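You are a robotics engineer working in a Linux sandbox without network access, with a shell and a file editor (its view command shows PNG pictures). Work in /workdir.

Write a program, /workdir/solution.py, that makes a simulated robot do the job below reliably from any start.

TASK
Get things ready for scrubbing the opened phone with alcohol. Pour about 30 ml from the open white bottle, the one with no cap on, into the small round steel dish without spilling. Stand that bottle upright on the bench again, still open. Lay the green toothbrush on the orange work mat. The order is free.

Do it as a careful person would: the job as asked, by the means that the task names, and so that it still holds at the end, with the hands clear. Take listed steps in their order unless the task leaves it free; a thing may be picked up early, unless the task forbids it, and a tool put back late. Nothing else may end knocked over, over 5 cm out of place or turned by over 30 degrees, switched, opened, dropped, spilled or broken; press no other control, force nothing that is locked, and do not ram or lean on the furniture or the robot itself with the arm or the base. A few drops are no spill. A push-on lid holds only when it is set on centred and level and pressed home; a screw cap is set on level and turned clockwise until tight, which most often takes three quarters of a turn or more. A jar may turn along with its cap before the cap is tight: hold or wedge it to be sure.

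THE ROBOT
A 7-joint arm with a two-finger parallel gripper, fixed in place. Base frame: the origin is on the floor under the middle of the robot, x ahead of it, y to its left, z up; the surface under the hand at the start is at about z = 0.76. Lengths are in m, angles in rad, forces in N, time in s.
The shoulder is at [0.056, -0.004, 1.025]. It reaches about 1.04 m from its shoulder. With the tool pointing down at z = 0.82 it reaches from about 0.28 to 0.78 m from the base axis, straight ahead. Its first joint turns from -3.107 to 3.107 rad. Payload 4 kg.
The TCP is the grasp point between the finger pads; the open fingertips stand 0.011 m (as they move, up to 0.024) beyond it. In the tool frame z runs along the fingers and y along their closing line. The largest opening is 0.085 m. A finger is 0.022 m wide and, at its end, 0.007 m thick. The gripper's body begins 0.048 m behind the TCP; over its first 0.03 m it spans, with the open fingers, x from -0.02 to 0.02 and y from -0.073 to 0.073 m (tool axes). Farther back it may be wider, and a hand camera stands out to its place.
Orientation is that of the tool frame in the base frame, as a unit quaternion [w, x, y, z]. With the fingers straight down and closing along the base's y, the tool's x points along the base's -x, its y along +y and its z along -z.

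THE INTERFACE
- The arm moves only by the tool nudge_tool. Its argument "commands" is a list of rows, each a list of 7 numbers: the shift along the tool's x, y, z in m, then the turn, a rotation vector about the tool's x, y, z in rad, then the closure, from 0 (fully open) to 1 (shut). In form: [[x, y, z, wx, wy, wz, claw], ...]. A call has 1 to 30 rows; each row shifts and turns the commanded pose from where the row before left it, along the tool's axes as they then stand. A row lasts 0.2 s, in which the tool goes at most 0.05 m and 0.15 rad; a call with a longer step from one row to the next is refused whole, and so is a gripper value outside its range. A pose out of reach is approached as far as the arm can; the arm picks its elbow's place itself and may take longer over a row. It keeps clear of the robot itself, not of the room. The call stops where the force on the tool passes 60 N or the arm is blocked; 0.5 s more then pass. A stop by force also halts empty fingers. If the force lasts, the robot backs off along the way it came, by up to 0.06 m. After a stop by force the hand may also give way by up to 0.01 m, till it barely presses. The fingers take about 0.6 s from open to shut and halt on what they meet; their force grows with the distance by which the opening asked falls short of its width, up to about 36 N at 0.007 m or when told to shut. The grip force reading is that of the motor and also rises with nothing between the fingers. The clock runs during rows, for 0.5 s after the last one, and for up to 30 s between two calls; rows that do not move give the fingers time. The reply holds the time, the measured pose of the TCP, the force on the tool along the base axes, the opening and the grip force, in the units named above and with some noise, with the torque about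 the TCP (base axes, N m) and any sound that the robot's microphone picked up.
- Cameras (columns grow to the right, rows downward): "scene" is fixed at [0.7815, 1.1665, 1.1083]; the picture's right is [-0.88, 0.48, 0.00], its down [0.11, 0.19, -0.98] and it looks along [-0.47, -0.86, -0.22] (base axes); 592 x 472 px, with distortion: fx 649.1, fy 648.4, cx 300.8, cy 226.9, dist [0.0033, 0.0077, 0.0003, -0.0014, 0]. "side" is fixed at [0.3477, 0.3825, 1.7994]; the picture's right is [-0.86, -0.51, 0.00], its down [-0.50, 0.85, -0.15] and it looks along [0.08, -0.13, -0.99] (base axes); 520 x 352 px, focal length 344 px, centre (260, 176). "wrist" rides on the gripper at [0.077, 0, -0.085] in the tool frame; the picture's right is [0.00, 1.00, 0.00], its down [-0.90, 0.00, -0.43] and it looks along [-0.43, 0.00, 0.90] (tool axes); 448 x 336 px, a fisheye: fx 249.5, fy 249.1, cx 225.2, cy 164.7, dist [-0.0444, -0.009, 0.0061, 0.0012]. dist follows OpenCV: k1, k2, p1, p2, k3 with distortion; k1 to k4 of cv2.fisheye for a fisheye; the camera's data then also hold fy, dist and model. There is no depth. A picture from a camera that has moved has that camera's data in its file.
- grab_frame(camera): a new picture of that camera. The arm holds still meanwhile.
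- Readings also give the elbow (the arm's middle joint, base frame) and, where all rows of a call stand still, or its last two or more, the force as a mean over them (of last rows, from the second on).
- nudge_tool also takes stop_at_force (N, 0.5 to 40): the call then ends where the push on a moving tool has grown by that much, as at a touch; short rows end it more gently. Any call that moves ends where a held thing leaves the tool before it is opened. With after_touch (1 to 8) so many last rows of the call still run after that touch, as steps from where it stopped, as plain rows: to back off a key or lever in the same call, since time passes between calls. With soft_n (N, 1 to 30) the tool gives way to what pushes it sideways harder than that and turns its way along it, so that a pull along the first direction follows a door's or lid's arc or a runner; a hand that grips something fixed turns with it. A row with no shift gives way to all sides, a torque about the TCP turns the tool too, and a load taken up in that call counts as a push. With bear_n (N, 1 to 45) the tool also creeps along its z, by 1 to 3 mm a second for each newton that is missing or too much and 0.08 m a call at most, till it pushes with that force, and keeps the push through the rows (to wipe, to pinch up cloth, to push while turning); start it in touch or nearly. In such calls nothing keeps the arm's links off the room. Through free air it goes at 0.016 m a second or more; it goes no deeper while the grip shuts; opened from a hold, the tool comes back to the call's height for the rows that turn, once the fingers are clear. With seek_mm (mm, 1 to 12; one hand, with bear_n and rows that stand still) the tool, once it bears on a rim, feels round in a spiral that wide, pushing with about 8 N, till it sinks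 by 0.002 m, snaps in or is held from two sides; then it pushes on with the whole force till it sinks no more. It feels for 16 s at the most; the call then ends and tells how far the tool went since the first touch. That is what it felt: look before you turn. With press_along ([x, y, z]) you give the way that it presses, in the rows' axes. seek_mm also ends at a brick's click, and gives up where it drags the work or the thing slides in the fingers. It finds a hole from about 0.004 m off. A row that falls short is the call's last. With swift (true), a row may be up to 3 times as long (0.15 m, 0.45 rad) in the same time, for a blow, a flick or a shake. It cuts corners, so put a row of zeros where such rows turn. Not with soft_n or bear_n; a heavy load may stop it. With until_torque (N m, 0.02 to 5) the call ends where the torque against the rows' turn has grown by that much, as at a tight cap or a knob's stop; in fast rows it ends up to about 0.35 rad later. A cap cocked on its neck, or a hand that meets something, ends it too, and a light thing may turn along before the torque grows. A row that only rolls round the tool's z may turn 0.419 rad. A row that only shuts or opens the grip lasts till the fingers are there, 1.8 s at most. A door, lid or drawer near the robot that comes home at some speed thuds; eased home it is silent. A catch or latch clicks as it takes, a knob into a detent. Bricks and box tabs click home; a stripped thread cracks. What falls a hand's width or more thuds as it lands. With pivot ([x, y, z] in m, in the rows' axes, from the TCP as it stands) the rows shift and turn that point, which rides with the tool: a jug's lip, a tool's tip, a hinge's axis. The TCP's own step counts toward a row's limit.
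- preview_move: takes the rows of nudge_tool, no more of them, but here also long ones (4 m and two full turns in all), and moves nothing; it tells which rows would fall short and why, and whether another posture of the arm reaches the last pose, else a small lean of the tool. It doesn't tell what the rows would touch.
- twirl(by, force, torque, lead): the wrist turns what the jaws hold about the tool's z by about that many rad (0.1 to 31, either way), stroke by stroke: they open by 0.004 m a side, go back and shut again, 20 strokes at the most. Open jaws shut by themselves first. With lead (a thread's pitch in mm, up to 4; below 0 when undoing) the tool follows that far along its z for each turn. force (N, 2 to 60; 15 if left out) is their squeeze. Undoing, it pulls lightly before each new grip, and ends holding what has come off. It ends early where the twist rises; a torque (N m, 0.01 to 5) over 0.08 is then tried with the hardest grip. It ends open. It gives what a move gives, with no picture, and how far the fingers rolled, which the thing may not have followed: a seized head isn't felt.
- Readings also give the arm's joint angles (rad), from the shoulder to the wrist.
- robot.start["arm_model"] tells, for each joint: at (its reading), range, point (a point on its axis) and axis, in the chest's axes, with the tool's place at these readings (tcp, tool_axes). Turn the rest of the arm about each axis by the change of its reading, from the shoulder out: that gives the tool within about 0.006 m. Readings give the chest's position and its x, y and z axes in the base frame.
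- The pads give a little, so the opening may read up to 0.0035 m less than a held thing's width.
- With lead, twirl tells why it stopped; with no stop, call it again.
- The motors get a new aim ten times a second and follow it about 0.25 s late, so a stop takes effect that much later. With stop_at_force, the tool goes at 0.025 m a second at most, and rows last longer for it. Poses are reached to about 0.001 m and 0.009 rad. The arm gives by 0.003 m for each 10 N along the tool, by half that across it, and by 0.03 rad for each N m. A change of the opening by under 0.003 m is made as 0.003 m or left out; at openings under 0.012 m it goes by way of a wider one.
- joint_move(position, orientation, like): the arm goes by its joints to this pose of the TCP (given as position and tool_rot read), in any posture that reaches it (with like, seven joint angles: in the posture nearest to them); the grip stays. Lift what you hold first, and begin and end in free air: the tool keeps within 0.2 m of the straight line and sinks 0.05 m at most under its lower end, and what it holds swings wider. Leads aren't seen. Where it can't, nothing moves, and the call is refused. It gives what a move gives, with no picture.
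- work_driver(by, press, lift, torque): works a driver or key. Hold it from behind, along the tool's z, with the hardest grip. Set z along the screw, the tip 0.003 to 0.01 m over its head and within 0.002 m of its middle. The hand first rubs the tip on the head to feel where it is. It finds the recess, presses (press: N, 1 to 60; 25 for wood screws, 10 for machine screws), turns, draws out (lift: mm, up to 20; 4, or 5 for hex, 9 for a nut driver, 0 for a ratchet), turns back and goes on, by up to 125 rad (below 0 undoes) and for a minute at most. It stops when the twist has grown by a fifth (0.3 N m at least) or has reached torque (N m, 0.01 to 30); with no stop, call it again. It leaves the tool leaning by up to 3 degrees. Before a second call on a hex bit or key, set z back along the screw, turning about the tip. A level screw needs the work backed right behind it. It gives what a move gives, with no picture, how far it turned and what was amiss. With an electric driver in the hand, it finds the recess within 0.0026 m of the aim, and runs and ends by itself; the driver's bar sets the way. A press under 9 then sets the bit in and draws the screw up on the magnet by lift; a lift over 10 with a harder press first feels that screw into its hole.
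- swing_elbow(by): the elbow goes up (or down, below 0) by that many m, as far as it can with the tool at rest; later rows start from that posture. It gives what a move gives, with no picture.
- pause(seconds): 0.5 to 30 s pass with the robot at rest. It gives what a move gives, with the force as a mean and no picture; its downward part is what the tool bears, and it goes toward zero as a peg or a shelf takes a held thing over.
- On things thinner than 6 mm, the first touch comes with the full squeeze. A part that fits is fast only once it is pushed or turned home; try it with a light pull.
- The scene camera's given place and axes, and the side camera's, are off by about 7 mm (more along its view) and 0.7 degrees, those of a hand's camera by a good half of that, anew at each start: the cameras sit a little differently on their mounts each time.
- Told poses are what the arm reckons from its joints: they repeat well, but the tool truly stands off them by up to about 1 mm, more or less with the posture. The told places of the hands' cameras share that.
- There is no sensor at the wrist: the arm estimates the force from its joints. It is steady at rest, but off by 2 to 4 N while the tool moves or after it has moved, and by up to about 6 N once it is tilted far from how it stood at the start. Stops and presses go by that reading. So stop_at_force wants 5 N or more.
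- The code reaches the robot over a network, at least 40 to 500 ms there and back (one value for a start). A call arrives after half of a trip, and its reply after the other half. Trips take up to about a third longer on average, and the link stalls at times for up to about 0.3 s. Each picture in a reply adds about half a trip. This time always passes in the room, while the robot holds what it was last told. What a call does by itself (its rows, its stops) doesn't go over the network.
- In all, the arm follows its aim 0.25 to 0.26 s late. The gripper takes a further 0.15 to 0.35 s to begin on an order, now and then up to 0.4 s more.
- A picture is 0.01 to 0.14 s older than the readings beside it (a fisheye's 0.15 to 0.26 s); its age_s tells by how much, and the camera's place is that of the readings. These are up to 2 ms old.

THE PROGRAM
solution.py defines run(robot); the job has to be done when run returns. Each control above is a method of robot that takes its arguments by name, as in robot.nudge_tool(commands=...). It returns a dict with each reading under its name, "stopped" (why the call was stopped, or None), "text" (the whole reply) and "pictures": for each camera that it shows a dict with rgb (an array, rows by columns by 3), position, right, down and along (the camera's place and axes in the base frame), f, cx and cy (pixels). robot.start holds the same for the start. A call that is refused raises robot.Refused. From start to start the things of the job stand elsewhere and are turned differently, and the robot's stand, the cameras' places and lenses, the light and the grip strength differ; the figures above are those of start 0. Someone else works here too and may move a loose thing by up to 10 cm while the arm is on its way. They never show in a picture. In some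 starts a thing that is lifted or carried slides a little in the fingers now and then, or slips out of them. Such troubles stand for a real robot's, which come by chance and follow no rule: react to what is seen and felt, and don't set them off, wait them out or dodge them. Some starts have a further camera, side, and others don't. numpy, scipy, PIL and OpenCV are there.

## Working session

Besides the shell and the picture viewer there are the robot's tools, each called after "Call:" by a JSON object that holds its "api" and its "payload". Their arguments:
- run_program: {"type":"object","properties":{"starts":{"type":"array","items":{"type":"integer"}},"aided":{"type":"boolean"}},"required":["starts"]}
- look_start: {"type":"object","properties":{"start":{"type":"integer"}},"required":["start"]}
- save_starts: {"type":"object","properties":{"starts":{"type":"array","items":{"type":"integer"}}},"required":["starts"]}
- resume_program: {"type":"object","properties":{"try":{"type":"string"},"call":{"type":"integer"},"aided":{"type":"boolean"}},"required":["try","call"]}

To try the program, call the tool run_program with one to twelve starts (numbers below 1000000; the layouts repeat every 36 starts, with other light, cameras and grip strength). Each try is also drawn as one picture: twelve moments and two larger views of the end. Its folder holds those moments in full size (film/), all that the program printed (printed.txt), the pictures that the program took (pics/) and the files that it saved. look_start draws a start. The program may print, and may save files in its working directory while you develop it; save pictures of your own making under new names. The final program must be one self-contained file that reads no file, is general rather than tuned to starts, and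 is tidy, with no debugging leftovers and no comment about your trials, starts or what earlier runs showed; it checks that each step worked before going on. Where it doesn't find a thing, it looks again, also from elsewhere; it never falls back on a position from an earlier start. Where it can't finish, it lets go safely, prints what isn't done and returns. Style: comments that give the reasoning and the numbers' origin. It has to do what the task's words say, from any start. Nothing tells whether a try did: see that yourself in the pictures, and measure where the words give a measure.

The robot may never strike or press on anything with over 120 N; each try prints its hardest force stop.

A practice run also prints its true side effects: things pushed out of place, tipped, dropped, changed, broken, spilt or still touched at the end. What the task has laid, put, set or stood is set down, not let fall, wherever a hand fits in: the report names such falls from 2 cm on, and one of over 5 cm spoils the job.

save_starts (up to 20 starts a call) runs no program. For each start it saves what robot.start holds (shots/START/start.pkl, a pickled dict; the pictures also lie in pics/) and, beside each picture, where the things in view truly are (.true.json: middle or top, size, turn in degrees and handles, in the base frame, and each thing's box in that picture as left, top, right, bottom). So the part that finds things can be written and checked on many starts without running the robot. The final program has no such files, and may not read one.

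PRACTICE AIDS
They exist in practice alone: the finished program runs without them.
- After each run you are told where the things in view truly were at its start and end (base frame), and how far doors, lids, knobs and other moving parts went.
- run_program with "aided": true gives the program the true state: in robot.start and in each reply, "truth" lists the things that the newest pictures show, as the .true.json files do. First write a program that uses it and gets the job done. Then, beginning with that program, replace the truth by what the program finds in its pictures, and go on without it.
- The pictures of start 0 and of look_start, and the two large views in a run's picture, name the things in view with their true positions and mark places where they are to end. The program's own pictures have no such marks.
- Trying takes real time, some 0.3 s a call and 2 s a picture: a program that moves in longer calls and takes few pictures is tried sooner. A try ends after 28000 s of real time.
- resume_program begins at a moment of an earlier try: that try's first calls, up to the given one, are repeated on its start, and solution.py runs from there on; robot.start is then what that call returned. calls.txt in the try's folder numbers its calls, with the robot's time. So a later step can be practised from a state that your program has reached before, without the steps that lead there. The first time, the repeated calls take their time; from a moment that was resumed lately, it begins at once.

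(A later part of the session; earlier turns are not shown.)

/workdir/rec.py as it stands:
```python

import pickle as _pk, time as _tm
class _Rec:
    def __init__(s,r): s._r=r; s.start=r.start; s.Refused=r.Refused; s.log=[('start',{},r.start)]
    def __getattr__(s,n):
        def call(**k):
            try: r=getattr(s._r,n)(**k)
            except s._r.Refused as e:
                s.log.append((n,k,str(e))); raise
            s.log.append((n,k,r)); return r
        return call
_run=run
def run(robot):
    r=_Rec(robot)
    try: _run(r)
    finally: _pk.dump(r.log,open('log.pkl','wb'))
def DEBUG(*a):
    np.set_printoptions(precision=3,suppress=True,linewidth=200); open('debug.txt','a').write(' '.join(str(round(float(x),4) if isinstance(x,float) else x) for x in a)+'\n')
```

Call:
{"api": "run_program", "payload": {"starts": [41,46,48,55,59,63]}}

```text
start 41: the simulator could not run this start; take another

start 46: the program ran to its end; ended at 161 s after 91 calls; force stops 0; side effects: none; picture: runs/016_start46/film.png
truly, at the start (base frame, m): alcohol refill bottle middle [0.614, 0.466, 0.817], turned -92.0 degrees; steel dish middle [0.522, 0.574, 0.771], turned -130.0 degrees; repair bench top [0.63, 0.572, 0.76], turned -45.0 degrees; cleaning toothbrush middle [0.392, 0.378, 0.766], turned -100.0 degrees; silicone work mat middle [0.285, 0.52, 0.761], turned -47.0 degrees; zoom knob middle [0.178, 0.525, 1.045], turned to 0.0 degrees (shut 0.0, open 270.0); cotton scrap middle [0.358, 0.287, 0.761]; charging board middle [0.339, 0.412, 0.763], turned -117.0 degrees; microscope head middle [0.168, 0.596, 1.034], slid to -0.0003 (shut -0.02, open 0.02); syringe plunger middle [0.474, 0.333, 0.771], slid to 0.0 (shut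 0.0, open 0.019); foam gasket middle [0.461, 0.319, 0.76], turned -64.0 degrees; button phone housing middle [0.476, 0.282, 0.763], turned -62.0 degrees; phone main board middle [0.289, 0.505, 0.763], turned -28.0 degrees; button phone board middle [0.495, 0.273, 0.768], turned -51.0 degrees; flux syringe middle [0.54, 0.367, 0.77], turned 27.0 degrees; focus knob middle [0.3, 0.679, 0.995], turned to -2.5 degrees (shut -180.0, open 180.0)
truly, at the end (base frame, m): alcohol refill bottle middle [0.614, 0.466, 0.817], turned -92.0 degrees; steel dish middle [0.522, 0.574, 0.771], turned -130.0 degrees; repair bench top [0.63, 0.572, 0.76], turned -45.0 degrees; cleaning toothbrush middle [0.335, 0.465, 0.767], turned -117.0 degrees; silicone work mat middle [0.285, 0.52, 0.761], turned -47.0 degrees; charging board middle [0.339, 0.412, 0.763], turned -117.0 degrees; phone main board middle [0.289, 0.505, 0.763], turned -28.0 degrees; zoom knob middle [0.178, 0.525, 1.045], turned to 0.0 degrees (shut 0.0, open 270.0); tin lid middle [0.414, 0.566, 0.77], turned -45.0 degrees; focus knob middle [0.3, 0.679, 0.995], turned to -2.5 degrees (shut -180.0, open 180.0); solder paste tin middle [0.414, 0.566, 0.766], turned -45.0 degrees; microscope head middle [0.168, 0.596, 1.034], slid to -0.0003 (shut -0.02, open 0.02); phone battery middle [0.239, 0.583, 0.766], turned -51.0 degrees; opened phone middle [0.227, 0.573, 0.765], turned -51.0 degrees; cotton scrap middle [0.358, 0.287, 0.761]; syringe plunger middle [0.474, 0.333, 0.771], slid to 0.0 (shut 0.0, open 0.019)
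truly, parts that move: zoom knob turns from 0 (shut) to 270 (open) degrees: 0 at the start, 0 to 0 on the way, 0 at the end; microscope head slides from -20 (shut) to 20 (open) mm: -0.3 at the start, -0.3 to -0.3 on the way, -0.3 at the end; syringe plunger slides from 0 (shut) to 19 (open) mm: 0 at the start, 0 to 0 on the way, 0 at the end; focus knob turns from -180 (shut) to 180 (open) degrees: -2.5 at the start, -2.5 to -2.5 on the way, -2.5 at the end; heating plate dial turns from 0 (shut) to 180 (open) degrees: 0 at the start, 0 to 0 on the way, 0 at the end; heating plate button slides from 0 (shut) to 2 (open) mm: -0 at the start, -0 to -0 on the way, -0 at the end
Poured 27 ml into the dish; the bottle stands on the bench again.
The toothbrush lies on the mat.

start 48: the program ran to its end; ended at 143 s after 91 calls; force stops 0; side effects: none; picture: runs/016_start48/film.png
truly, at the start (base frame, m): alcohol refill bottle middle [0.655, 0.333, 0.817], turned 142.0 degrees; steel dish middle [0.493, 0.536, 0.771], turned 142.0 degrees; repair bench top [0.63, 0.502, 0.76], turned -45.0 degrees; cleaning toothbrush middle [0.409, 0.336, 0.766], turned -109.0 degrees; silicone work mat middle [0.285, 0.449, 0.761], turned -47.0 degrees; zoom knob middle [0.177, 0.455, 1.045], turned to 0.0 degrees (shut 0.0, open 270.0); microscope head middle [0.168, 0.525, 1.034], slid to -0.0003 (shut -0.02, open 0.02); charging board middle [0.338, 0.341, 0.763], turned -117.0 degrees; focus knob middle [0.299, 0.608, 0.995], turned to -2.5 degrees (shut -180.0, open 180.0); phone main board middle [0.288, 0.435, 0.763], turned -28.0 degrees; cotton scrap middle [0.358, 0.216, 0.761]; opened phone middle [0.227, 0.503, 0.765], turned -51.0 degrees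; phone battery middle [0.239, 0.513, 0.766], turned -51.0 degrees; syringe plunger middle [0.473, 0.263, 0.771], slid to 0.0 (shut 0.0, open 0.019); foam gasket middle [0.461, 0.249, 0.76], turned -64.0 degrees; tin lid middle [0.414, 0.496, 0.77], turned -45.0 degrees
truly, at the end (base frame, m): alcohol refill bottle middle [0.656, 0.334, 0.817], turned 135.0 degrees; steel dish middle [0.493, 0.536, 0.771], turned 142.0 degrees; repair bench top [0.63, 0.502, 0.76], turned -45.0 degrees; cleaning toothbrush middle [0.334, 0.396, 0.767], turned -112.0 degrees; silicone work mat middle [0.285, 0.449, 0.761], turned -47.0 degrees; phone main board middle [0.288, 0.435, 0.763], turned -28.0 degrees; zoom knob middle [0.177, 0.455, 1.045], turned to 0.0 degrees (shut 0.0, open 270.0); charging board middle [0.338, 0.341, 0.763], turned -117.0 degrees; tin lid middle [0.414, 0.496, 0.77], turned -45.0 degrees; focus knob middle [0.299, 0.608, 0.995], turned to -2.5 degrees (shut -180.0, open 180.0); solder paste tin middle [0.414, 0.496, 0.766], turned -45.0 degrees; microscope head middle [0.168, 0.525, 1.034], slid to -0.0003 (shut -0.02, open 0.02); phone battery middle [0.239, 0.513, 0.766], turned -51.0 degrees; opened phone middle [0.227, 0.503, 0.765], turned -51.0 degrees; spout cap middle [0.435, 0.619, 0.867], turned -45.0 degrees; cotton scrap middle [0.358, 0.216, 0.761]
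truly, parts that move: zoom knob turns from 0 (shut) to 270 (open) degrees: 0 at the start, 0 to 0 on the way, 0 at the end; microscope head slides from -20 (shut) to 20 (open) mm: -0.3 at the start, -0.3 to -0.3 on the way, -0.3 at the end; focus knob turns from -180 (shut) to 180 (open) degrees: -2.5 at the start, -2.5 to -2.5 on the way, -2.5 at the end; syringe plunger slides from 0 (shut) to 19 (open) mm: 0 at the start, 0 to 0 on the way, 0 at the end; heating plate dial turns from 0 (shut) to 180 (open) degrees: 0 at the start, 0 to 0 on the way, 0 at the end; bottle side slides from 0 (shut) to 5 (open) mm: -0 at the start, -0 to -0 on the way, -0 at the end
Poured 28 ml into the dish; the bottle stands on the bench again.
The toothbrush lies on the mat.

start 55: the program ran to its end; ended at 160 s after 92 calls; force stops 0; side effects: none; picture: runs/016_start55/film.png
truly, at the start (base frame, m): alcohol refill bottle middle [0.505, 0.506, 0.817], turned -160.0 degrees; steel dish middle [0.438, 0.58, 0.771], turned -45.0 degrees; repair bench top [0.595, 0.537, 0.76], turned -45.0 degrees; cleaning toothbrush middle [0.374, 0.371, 0.766], turned -109.0 degrees; silicone work mat middle [0.25, 0.484, 0.761], turned -47.0 degrees; zoom knob middle [0.142, 0.49, 1.045], turned to 0.0 degrees (shut 0.0, open 270.0); white usb plug middle [-0.02, 0.577, 1.176], turned -45.0 degrees; cream usb plug middle [0.013, 0.596, 1.176], turned -45.0 degrees; microscope head middle [0.133, 0.561, 1.034], slid to -0.0004 (shut -0.02, open 0.02); red usb plug middle [0.047, 0.629, 1.176], turned -45.0 degrees; white usb plug middle [0.062, 0.645, 1.176], turned -45.0 degrees; short white charging lead middle [-0.028, 0.57, 0.88]; ring light lead middle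 [0.068, 0.647, 0.916]; red charging lead middle [0.022, 0.58, 0.838]; long white charging lead middle [0.03, 0.583, 0.832]; cream charging lead middle [0.005, 0.572, 0.806]
truly, at the end (base frame, m): alcohol refill bottle middle [0.506, 0.507, 0.817], turned -160.0 degrees; steel dish middle [0.438, 0.58, 0.771], turned -45.0 degrees; repair bench top [0.595, 0.537, 0.76], turned -45.0 degrees; cleaning toothbrush middle [0.298, 0.431, 0.767], turned -113.0 degrees; silicone work mat middle [0.25, 0.484, 0.761], turned -47.0 degrees; zoom knob middle [0.142, 0.49, 1.045], turned to 0.0 degrees (shut 0.0, open 270.0); charging board middle [0.303, 0.376, 0.763], turned -117.0 degrees; phone main board middle [0.253, 0.47, 0.763], turned -28.0 degrees; tin lid middle [0.379, 0.531, 0.77], turned -45.0 degrees; focus knob middle [0.264, 0.644, 0.995], turned to -3.2 degrees (shut -180.0, open 180.0); solder paste tin middle [0.379, 0.531, 0.766], turned -45.0 degrees; microscope head middle [0.133, 0.561, 1.034], slid to -0.0004 (shut -0.02, open 0.02); phone battery middle [0.203, 0.548, 0.766], turned -51.0 degrees; opened phone middle [0.192, 0.538, 0.765], turned -51.0 degrees; cotton scrap middle [0.323, 0.251, 0.761]; spout cap middle [0.4, 0.654, 0.867], turned -45.0 degrees
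truly, parts that move: zoom knob turns from 0 (shut) to 270 (open) degrees: 0 at the start, 0 to 0 on the way, 0 at the end; microscope head slides from -20 (shut) to 20 (open) mm: -0.4 at the start, -0.4 to -0.4 on the way, -0.4 at the end; syringe plunger slides from 0 (shut) to 19 (open) mm: 0 at the start, 0 to 0 on the way, 0 at the end; focus knob turns from -180 (shut) to 180 (open) degrees: -3.2 at the start, -3.2 to -3.2 on the way, -3.2 at the end; heating plate dial turns from 0 (shut) to 180 (open) degrees: 0 at the start, 0 to 0 on the way, 0 at the end; heating plate button slides from 0 (shut) to 2 (open) mm: -0 at the start, -0 to -0 on the way, -0 at the end; bottle side slides from 0 (shut) to 5 (open) mm: -0 at the start, -0 to -0 on the way, -0 at the end
Poured 29 ml into the dish; the bottle stands on the bench again.
The toothbrush lies on the mat.

start 59: the program ran to its end; ended at 149 s after 91 calls; force stops 0; side effects: none; picture: runs/016_start59/film.png
truly, at the start (base frame, m): alcohol refill bottle middle [0.674, 0.382, 0.817], turned -127.0 degrees; steel dish middle [0.544, 0.545, 0.771], turned -45.0 degrees; repair bench top [0.701, 0.502, 0.76], turned -45.0 degrees; cleaning toothbrush middle [0.444, 0.313, 0.766], turned -115.0 degrees; silicone work mat middle [0.356, 0.449, 0.761], turned -47.0 degrees; syringe plunger middle [0.544, 0.263, 0.771], slid to 0.0 (shut 0.0, open 0.019); foam gasket middle [0.532, 0.249, 0.76], turned -64.0 degrees; cotton scrap middle [0.429, 0.216, 0.761]; button phone housing middle [0.547, 0.211, 0.763], turned -62.0 degrees; button phone board middle [0.566, 0.203, 0.768], turned -51.0 degrees; flux syringe middle [0.61, 0.296, 0.77], turned 27.0 degrees; charging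 board middle [0.409, 0.341, 0.763], turned -117.0 degrees; zoom knob middle [0.248, 0.455, 1.045], turned to 0.0 degrees (shut 0.0, open 270.0); plastic opening wedge middle [0.602, 0.328, 0.762], turned -57.0 degrees; phone main board middle [0.359, 0.435, 0.763], turned -28.0 degrees; small display middle [0.596, 0.041, 0.761], turned -44.0 degrees
truly, at the end (base frame, m): alcohol refill bottle middle [0.674, 0.382, 0.817], turned -127.0 degrees; steel dish middle [0.544, 0.545, 0.771], turned -45.0 degrees; repair bench top [0.701, 0.502, 0.76], turned -45.0 degrees; cleaning toothbrush middle [0.403, 0.399, 0.767], turned -112.0 degrees; silicone work mat middle [0.356, 0.449, 0.761], turned -47.0 degrees; zoom knob middle [0.248, 0.455, 1.045], turned to 0.0 degrees (shut 0.0, open 270.0); phone main board middle [0.359, 0.435, 0.763], turned -28.0 degrees; charging board middle [0.409, 0.341, 0.763], turned -117.0 degrees; tin lid middle [0.485, 0.496, 0.77], turned -45.0 degrees; focus knob middle [0.37, 0.608, 0.995], turned to -2.5 degrees (shut -180.0, open 180.0); microscope head middle [0.239, 0.525, 1.034], slid to -0.0003 (shut -0.02, open 0.02); solder paste tin middle [0.485, 0.496, 0.766], turned -45.0 degrees; phone battery middle [0.309, 0.513, 0.766], turned -51.0 degrees; opened phone middle [0.298, 0.503, 0.765], turned -51.0 degrees; cotton scrap middle [0.429, 0.216, 0.761]; spout cap middle [0.505, 0.619, 0.867], turned -45.0 degrees
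truly, parts that move: syringe plunger slides from 0 (shut) to 19 (open) mm: 0 at the start, 0 to 0 on the way, 0 at the end; zoom knob turns from 0 (shut) to 270 (open) degrees: 0 at the start, 0 to 0 on the way, 0 at the end; microscope head slides from -20 (shut) to 20 (open) mm: -0.3 at the start, -0.3 to -0.3 on the way, -0.3 at the end; focus knob turns from -180 (shut) to 180 (open) degrees: -2.5 at the start, -2.5 to -2.5 on the way, -2.5 at the end; heating plate dial turns from 0 (shut) to 180 (open) degrees: 0 at the start, 0 to 0 on the way, 0 at the end; heating plate button slides from 0 (shut) to 2 (open) mm: -0 at the start, -0 to -0 on the way, -0 at the end; bottle side slides from 0 (shut) to 5 (open) mm: -0 at the start, -0 to -0 on the way, -0 at the end; tweezers leg turns from 0 (shut) to 5 (open) degrees: -0 at the start, -0 to -0 on the way, -0 at the end
Poured 29 ml into the dish; the bottle stands on the bench again.
The toothbrush lies on the mat.

start 63: the program ran to its end; ended at 168 s after 92 calls; force stops 0; side effects: none; picture: runs/016_start63/film.png
truly, at the start (base frame, m): alcohol refill bottle middle [0.607, 0.317, 0.817], turned -141.0 degrees; steel dish middle [0.486, 0.473, 0.771], turned -160.0 degrees; repair bench top [0.63, 0.431, 0.76], turned -45.0 degrees; cleaning toothbrush middle [0.409, 0.266, 0.766], turned -109.0 degrees; silicone work mat middle [0.285, 0.378, 0.761], turned -47.0 degrees; zoom knob middle [0.177, 0.384, 1.045], turned to 0.0 degrees (shut 0.0, open 270.0); microscope head middle [0.168, 0.455, 1.034], slid to -0.0003 (shut -0.02, open 0.02); white usb plug middle [0.015, 0.471, 1.176], turned -45.0 degrees; focus knob middle [0.299, 0.538, 0.995], turned to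 -2.5 degrees (shut -180.0, open 180.0); microscope boom middle [0.209, 0.597, 0.987], turned to -0.0 degrees (shut 0.0, open 40.0); ring light lead middle [0.103, 0.541, 0.916]; short white charging lead middle [0.007, 0.464, 0.88]; red charging lead middle [0.057, 0.473, 0.838]; long white charging lead middle [0.065, 0.477, 0.832]; cream charging lead middle [0.041, 0.466, 0.806]; opened phone middle [0.227, 0.432, 0.765], turned -51.0 degrees
truly, at the end (base frame, m): alcohol refill bottle middle [0.606, 0.316, 0.817], turned -133.0 degrees; steel dish middle [0.486, 0.473, 0.771], turned -160.0 degrees; repair bench top [0.63, 0.431, 0.76], turned -45.0 degrees; cleaning toothbrush middle [0.334, 0.325, 0.767], turned -112.0 degrees; silicone work mat middle [0.285, 0.378, 0.761], turned -47.0 degrees; charging board middle [0.338, 0.27, 0.763], turned -117.0 degrees; phone main board middle [0.289, 0.364, 0.763], turned -28.0 degrees; zoom knob middle [0.177, 0.384, 1.045], turned to 0.0 degrees (shut 0.0, open 270.0); tin lid middle [0.414, 0.425, 0.77], turned -45.0 degrees; focus knob middle [0.299, 0.538, 0.995], turned to -2.5 degrees (shut -180.0, open 180.0); solder paste tin middle [0.414, 0.425, 0.766], turned -45.0 degrees; microscope head middle [0.168, 0.455, 1.034], slid to -0.0003 (shut -0.02, open 0.02); phone battery middle [0.239, 0.442, 0.766], turned -51.0 degrees; opened phone middle [0.227, 0.432, 0.765], turned -51.0 degrees; cotton scrap middle [0.358, 0.146, 0.761]; spout cap middle [0.435, 0.548, 0.867], turned -45.0 degrees
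truly, parts that move: zoom knob turns from 0 (shut) to 270 (open) degrees: 0 at the start, 0 to 0 on the way, 0 at the end; microscope head slides from -20 (shut) to 20 (open) mm: -0.3 at the start, -0.3 to -0.3 on the way, -0.3 at the end; focus knob turns from -180 (shut) to 180 (open) degrees: -2.5 at the start, -2.5 to -2.5 on the way, -2.5 at the end; microscope boom turns from 0 (shut) to 40 (open) degrees: -0 at the start, -0 to -0 on the way, -0 at the end; syringe plunger slides from 0 (shut) to 19 (open) mm: 0 at the start, 0 to 0 on the way, 0 at the end; heating plate dial turns from 0 (shut) to 180 (open) degrees: 0 at the start, 0 to 0 on the way, 0 at the end; heating plate button slides from 0 (shut) to 2 (open) mm: -0 at the start, -0 to -0 on the way, -0 at the end; bottle side slides from 0 (shut) to 5 (open) mm: -0 at the start, -0 to -0 on the way, -0 at the end
Poured 30 ml into the dish; the bottle stands on the bench again.
The toothbrush lies on the mat.
```

```bash
cd /workdir; ls; ls -d */ ; wc -l src/*.py rec.py; cat src/00_head.py src/10_camera.py src/20_things.py
```

```text
boxes.txt
cfg.py
common.py
dev.py
mic.pkl
mounts.pkl
mounts9.pkl
pics
rec.py
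runs
shots
solution.py
src
start0
t_box.py
t_br.py
t_cal.py
t_cal2.py
t_cal3.py
t_col.py
t_det.py
t_det2.py
t_det3.py
t_diag.py
t_dish.py
t_fd.py
t_geo.py
t_ik.py
t_k.py
t_l2.py
t_lay.py
t_lev.py
t_lev2.py
t_lev3.py
t_list.py
t_mat.py
t_mat2.py
t_mic.py
t_mic2.py
t_mont.py
t_pics.py
t_plan.py
t_plan2.py
t_plan3.py
t_pour.py
t_ring.py
t_ring2.py
t_tilt.py
tops.pkl
v
x1.py
x2.py
x3.py
x4.py
xlib.py
pics/
runs/
shots/
src/
start0/
v/
   34 src/00_head.py
  142 src/10_camera.py
  130 src/20_things.py
  160 src/22_round.py
   42 src/24_stereo.py
  174 src/30_arm.py
   85 src/40_room.py
   91 src/50_bottle.py
   46 src/55_brush.py
  321 src/60_job.py
   18 rec.py
 1243 total
import itertools

import cv2
import numpy as np
from scipy import ndimage
from scipy.optimize import least_squares
from scipy.spatial import cKDTree
from scipy.spatial.transform import Rotation as Rot

UP = np.array([0.0, 0.0, 1.0])
BENCH_Z = 0.76
MAT_SIZE, MAT_Z = (0.257, 0.207), BENCH_Z + 0.002
BOTTLE_HEIGHT, BOTTLE_RADIUS = 0.115, 0.027
NECK_RADIUS, NECK_LENGTH, SHOULDER_HEIGHT, WALL = 0.0135, 0.015, 0.078, 0.0016
DISH_RADIUS, DISH_HEIGHT = 0.0335, 0.023
BRUSH_LENGTH, BRUSH_OUTLINE = 0.185, 0.007


def unit(v):
    return v / np.linalg.norm(v, axis=-1, keepdims=True)


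def flat(v):
    return np.asarray(v) * [1.0, 1.0, 0.0]


def turn(rotvec):
    return Rot.from_rotvec(rotvec).as_matrix()


def vertex(three):
    """Offset of the peak of the parabola through three samples from the middle one."""
    bend = three[0] - 2 * three[1] + three[2]
    return float(np.clip(0.5 * (three[0] - three[2]) / bend, -1, 1)) if bend < 0 else 0.0
# ---------------------------------------------------------------- cameras

class View:
    """A picture with its camera. `mount` is the camera's error on its mount:
    a shift (m) and a turn (rad), both along the camera's own axes."""

    def __init__(self, pic, mount=None):
        self.pic = pic
        self.rgb = np.asarray(pic["rgb"])
        mount = np.zeros(6) if mount is None else mount
        axes = Rot.from_matrix(np.array([pic["right"], pic["down"], pic["along"]], float).T).as_matrix()
        self.at = np.asarray(pic["position"], float) + axes @ mount[:3]
        self.axes = axes @ turn(mount[3:])
        self.focal = np.array([pic["f"], pic.get("fy", pic["f"])])
        self.centre = np.array([pic["cx"], pic["cy"]])
        self.fisheye = pic.get("model") == "fisheye"
        self.dist = np.asarray(pic.get("dist", np.zeros(5)), float)

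    def _bend(self, angle):
        k, a2 = self.dist, angle * angle
        return 1 + a2 * (k[0] + a2 * (k[1] + a2 * (k[2] + a2 * k[3])))

    def project(self, points):
        """Pixels of points; those that the lens can't take in land far outside the picture."""
        x, y, z = np.moveaxis((points - self.at) @ self.axes, -1, 0)
        r = np.hypot(x, y) + 1e-9
        angle = np.arctan2(r, z)
        if self.fisheye:
            scale = np.where(angle < 1.15, angle * self._bend(angle), 50.0) / r
        else:
            # The fixed cameras' tangential terms are worth under a pixel and are left out.
            t2 = np.tan(np.minimum(angle, 1.0)) ** 2
            scale = np.where(angle < 1.0, np.sqrt(t2) * (1 + t2 * (self.dist[0] + t2 * self.dist[1])), 50.0) / r
        return np.stack([x * scale, y * scale], -1) * self.focal + self.centre

    def rays(self, pixels):
        """Unit directions in the base frame of the hand camera's pixels."""
        xy = (pixels - self.centre) / self.focal
        bent = np.linalg.norm(xy, axis=-1) + 1e-9
        angle = bent
        for _ in range(6):
            angle = bent / self._bend(angle)
        return np.concatenate([xy * (np.sin(angle) / bent)[..., None], np.cos(angle)[..., None]], -1) @ self.axes.T

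    def on_plane(self, pixels, z):
        rays = self.rays(pixels)
        return self.at + rays * ((z - self.at[2]) / rays[..., 2])[..., None]

    def shows(self, pixels, fingers=0.55):
        """Whether pixels lie in the picture and, for the hand camera, clear of the dark corners and of the
        open gripper, which begins at that share of the picture's height but for the gap between its fingers."""
        h, w = self.rgb.shape[:2]
        x, y = pixels[..., 0], pixels[..., 1]
        inside = (x > 1) & (y > 1) & (x < w - 2) & (y < h - 2)
        if self.fisheye:
            inside &= (y < fingers * h) | ((np.abs(x - w / 2) < 0.12 * w) & (y < 0.85 * h))
            inside &= np.linalg.norm(pixels - self.centre, axis=-1) < 250
        return inside

    def sample(self, points, image=None):
        """The picture's values at points, and where they are valid."""
        pixels = self.project(points)
        return pick(self.rgb if image is None else image, pixels), self.shows(pixels)


def pick(image, pixels):
    """Bilinear values of an image at any array of pixels."""
    flat = pixels.reshape(-1, 2).astype(np.float32)
    # remap wants a table with fewer than 32767 rows and columns.
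    table = np.concatenate([flat, np.zeros((-len(flat) % 1024, 2), np.float32)]).reshape(-1, 1024, 2)
    values = cv2.remap(image, table, None, cv2.INTER_LINEAR, borderMode=cv2.BORDER_REPLICATE)
    return values.reshape(-1, *image.shape[2:])[:len(flat)].reshape(*pixels.shape[:-1], *image.shape[2:])


class Grid:
    """A level raster over the bench: columns along `right`, rows across it."""

    def __init__(self, centre, size, step, right=(1.0, 0.0, 0.0)):
        self.step = step
        self.right = np.asarray(right, float)
        self.ahead = np.cross(UP, self.right)
        self.corner = flat(centre) - size[0] / 2 * self.right - size[1] / 2 * self.ahead
        self.shape = (int(size[1] / step), int(size[0] / step))

    def place(self, col, row, z=BENCH_Z):
        col, row = np.asarray(col, float)[..., None], np.asarray(row, float)[..., None]
        return self.corner + self.step * (col * self.right + row * self.ahead) + np.asarray(z)[..., None] * UP

    def cell(self, points):
        offset = (points - self.corner) / self.step
        return np.stack([offset @ self.right, offset @ self.ahead], -1)

    def points(self, z=BENCH_Z):
        rows, cols = np.indices(self.shape)
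        return self.place(cols, rows, z)


def calibrate(pics, grid):
    """The hand camera's mount error: the one that makes the bench's marks fall on the same
    spots from all views. Returns it with the marks' median disagreement (m)."""
    mount, misfit = np.zeros(6), np.inf
    half = 12
    # Many of the marks lie on the mat and on thin parts, so on average they stand 2 mm proud.
    marks_z = BENCH_Z + 0.002
    # The first round searches 20 px (25 mm, three times the mount's usual error), the second refines.
    for reach in (20, 5):
        views = [View(pic, mount) for pic in pics]
        tops = []
        for view in views:
            top, valid = view.sample(grid.points(), view.rgb.astype(np.float32).mean(2))
            top = np.log(cv2.GaussianBlur(top, (0, 0), 0.9) + 12)
            tops.append((top, cv2.erode(valid.astype(np.uint8), np.ones((2 * half + 7,) * 2), borderValue=0)))
        pairs = []
        for i, j in itertools.combinations(range(len(views)), 2):
            both = tops[i][1] & tops[j][1]
            both[:half + reach] = both[-half - reach:] = both[:, :half + reach] = both[:, -half - reach:] = 0
            corners = cv2.goodFeaturesToTrack(tops[i][0], 120, 0.002, 12, mask=both, blockSize=9)
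            found = []
            for x, y in np.zeros((0, 2), int) if corners is None else corners[:, 0].astype(int):
                r = half + reach
                match = cv2.matchTemplate(tops[j][0][y - r:y + r + 1, x - r:x + r + 1],
                                          tops[i][0][y - half:y + half + 1, x - half:x + half + 1], cv2.TM_CCOEFF_NORMED)
                _, best, _, (mx, my) = cv2.minMaxLoc(match)
                if best > 0.75 and 0 < mx < 2 * reach and 0 < my < 2 * reach:
                    found.append([x, y, x - reach + mx + vertex(match[my, mx - 1:mx + 2]),
                                  y - reach + my + vertex(match[my - 1:my + 2, mx])])
            if found:
                found = np.array(found)
                pairs.append((i, j, views[i].project(grid.place(*found.T[:2])), views[j].project(grid.place(*found.T[2:]))))
        if sum(len(pair[2]) for pair in pairs) < 50:
            return mount, np.inf

        def gaps(m):
            tried = [View(pic, m) for pic in pics]
            return np.concatenate([(tried[i].on_plane(a, marks_z) - tried[j].on_plane(b, marks_z))[:, :2].ravel()
                                   for i, j, a, b in pairs])

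        # Marks on things that stand proud of the bench are outliers, hence the robust loss.
        for scale in (0.002, 0.0005):
            mount = least_squares(gaps, mount, loss="cauchy", f_scale=scale, x_scale=0.005).x
        misfit = np.median(np.abs(gaps(mount)))
    return mount, misfit
# ---------------------------------------------------------------- flat things

def tints(rgb):
    """log(red/green), log(green/blue) and log(green). The first two don't depend on the light's strength,
    and are freed of the camera's colour cast by making the bench's light wood read (0.21, 0.32)."""
    logs = np.log(cv2.GaussianBlur(rgb.astype(np.float32), (0, 0), 0.7) + 8)
    red, yellow, light = logs[..., 0] - logs[..., 1], logs[..., 1] - logs[..., 2], logs[..., 1]
    wood = (np.abs(red - 0.21) < 0.15) & (np.abs(yellow - 0.33) < 0.15)
    if wood.mean() > 0.03:
        wood &= light > np.median(light[wood])
        red, yellow = red - np.median(red[wood]) + 0.21, yellow - np.median(yellow[wood]) + 0.32
    return red, yellow, light


def orangeness(rgb):
    """1 on the mat, -1 on wood, 0 on all else. The mat reads (0.47, 0.29) in the two tints."""
    red, yellow, light = tints(rgb)
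    # Dark brown furniture has the mat's tints, but under half of its brightness.
    warm = (red > 0.05) & (red < 0.95) & (yellow > 0.12) & (light > np.median(light) - 0.7)
    return np.clip((red - 0.5 * yellow - 0.18) / 0.04, -1, 1) * warm


def is_green(rgb):
    """The brush's handle: far less red than green, and no more blue than green, unlike cloths and picks."""
    red, yellow, _ = tints(rgb)
    return (red < -0.3) & (yellow > -0.02)


def evidence(views, grid, z, weigh):
    """Mean over the views of a per-pixel weight, laid onto the plane z; 0 where no view sees it."""
    total, count = np.zeros(grid.shape, np.float32), np.zeros(grid.shape, np.float32)
    points = grid.points(z)
    for view in views:
        values, valid = view.sample(points, weigh(view.rgb).astype(np.float32))
        total += values * valid
        count += valid
    return total / np.maximum(count, 1)


def best_box(weights, grid, size, border, angles):
    """The box of that size whose mean weight most exceeds that of a border round it:
    (the excess, its centre, the direction of its first side)."""
    side = int(np.hypot(*grid.shape))
    inner, outer = (tuple(int(round((s + more) / grid.step)) | 1 for s in size) for more in (0, 2 * border))
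    part = np.prod(inner) / np.prod(outer)
    best = (-np.inf,)
    for angle in angles:
        c, s = np.cos(angle), np.sin(angle)
        back = np.array([[c, -s], [s, c]])
        back = np.c_[back, np.array(grid.shape[::-1]) / 2 - back @ [side / 2, side / 2]]
        turned = cv2.warpAffine(weights, back, (side, side), flags=cv2.INTER_LINEAR | cv2.WARP_INVERSE_MAP)
        _, excess, _, spot = cv2.minMaxLoc((cv2.blur(turned, inner) - cv2.blur(turned, outer)) / (1 - part))
        if excess > best[0]:
            best = excess, grid.place(*(back @ [*spot, 1])), c * grid.right + s * grid.ahead
    return best


class Mat:
    """The work mat, which also serves as the bench's frame: `right` runs along its long side and
    `ahead` along its short one, both as seen from the robot."""

    def __init__(self, centre, along):
        self.centre = flat(centre)
        self.right = along * np.sign(np.cross(UP, along) @ self.centre)
        self.ahead = np.cross(UP, self.right)
        self.heading = np.arctan2(self.ahead[1], self.ahead[0])

    def place(self, right, ahead, z):
        return self.centre + right * self.right + ahead * self.ahead + z * UP

    def local(self, points):
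        return (points - self.centre) @ np.array([self.right, self.ahead, UP]).T

    def bears(self, points):
        return bool(np.all(np.abs(self.local(points)[..., :2]) < np.array(MAT_SIZE) / 2))


def find_mat(views):
    """The box of the mat's size that has orange inside and wood round it, or None."""
    grid = Grid(np.zeros(3), (1.9, 1.9), 0.01)
    _, centre, _ = best_box(evidence(views, grid, BENCH_Z, orangeness), grid, MAT_SIZE, 0.04, np.radians(range(0, 180, 10)))
    grid = Grid(centre, (0.46, 0.46), 0.003)
    contrast, centre, along = best_box(evidence(views, grid, BENCH_Z, orangeness), grid, MAT_SIZE, 0.018,
                                       np.radians(range(180)))
    # A bare mat would score 2; the phone, its boards and things in the line of sight take up to half of that.
    return Mat(centre, along) if contrast > 0.6 else None


def find_brush(views, grid):
    """Middle and direction of the toothbrush, or None: the only green thing of its length."""
    green = evidence(views, grid, BENCH_Z + BRUSH_OUTLINE, is_green)
    contrast, centre, along = best_box(green, grid, (BRUSH_LENGTH - 0.02, 0.008), 0.012, np.radians(range(0, 180, 3)))
    # The whole brush scores 0.75; the syringe's plunger, a quarter as long, can't get near half of that.
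    if contrast < 0.4:
        return None
    offsets = flat(grid.points()[green > 0.3] - centre)
    offsets = offsets[(np.abs(offsets @ np.cross(UP, along)) < 0.012) & (np.abs(offsets @ along) < BRUSH_LENGTH / 2 + 0.025)]
    along = np.linalg.svd(offsets - offsets.mean(0), full_matrices=False)[2][0]
    across = np.cross(UP, along)
    ends = np.percentile(offsets @ along, [0.5, 99.5])
    return flat(centre) + ends.mean() * along + np.mean(offsets @ across) * across, along


def free_strip(views, mat):
    """Middle and direction of the place on the mat where the brush is farthest from its edges and from the parts on it."""
    grid = Grid(mat.centre, MAT_SIZE, 0.002, mat.right)
    # The brush itself is no obstacle, should part of it lie on the mat already.
    own = ndimage.binary_dilation(evidence(views, grid, MAT_Z, is_green) > 0.2, iterations=4)
    free = ndimage.median_filter((evidence(views, grid, MAT_Z, orangeness) > 0.4) | own, 3)
    room = (ndimage.distance_transform_edt(np.pad(free, 1))[1:-1, 1:-1] * grid.step).astype(np.float32)
    room = np.minimum(np.pad(room, 1), 0.025)
    # Only over the mat's right half has the upright hand room beside the microscope.
    middles = grid.points(0.0)[:, grid.shape[1] // 2 + 10:].reshape(-1, 3)
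    best = (-np.inf,)
    for angle in np.radians(range(0, 180, 5)):
        along = np.cos(angle) * mat.right + np.sin(angle) * mat.ahead
        gaps = pick(room, 1 + grid.cell(middles[:, None] + np.linspace(-0.5, 0.5, 25)[:, None] * BRUSH_LENGTH * along))
        scores = gaps.min(1) + gaps.mean(1)
        if scores.max() > best[0]:
            best = scores.max(), middles[scores.argmax()], along
    return best[1:]


def lies_on_mat(views, mat, middle, along):
    """Whether the brush is within the mat's outline, but for the 5 mm to which both are seen, and has
    orange beside it all along, as it wouldn't on the phone or if the mat had been moved."""
    line = middle + np.outer(np.linspace(-1, 1, 15), (BRUSH_LENGTH / 2 - 0.005) * along)
    beside = line + MAT_Z * UP + np.multiply.outer([-0.012, 0.012], np.cross(UP, along))[:, None]
    orange = [(values > 0.4) & valid for view in views for values, valid in [view.sample(beside, orangeness(view.rgb).astype(np.float32))]]
    return mat.bears(line) and np.any(orange, (0, 1)).mean() > 0.8
```

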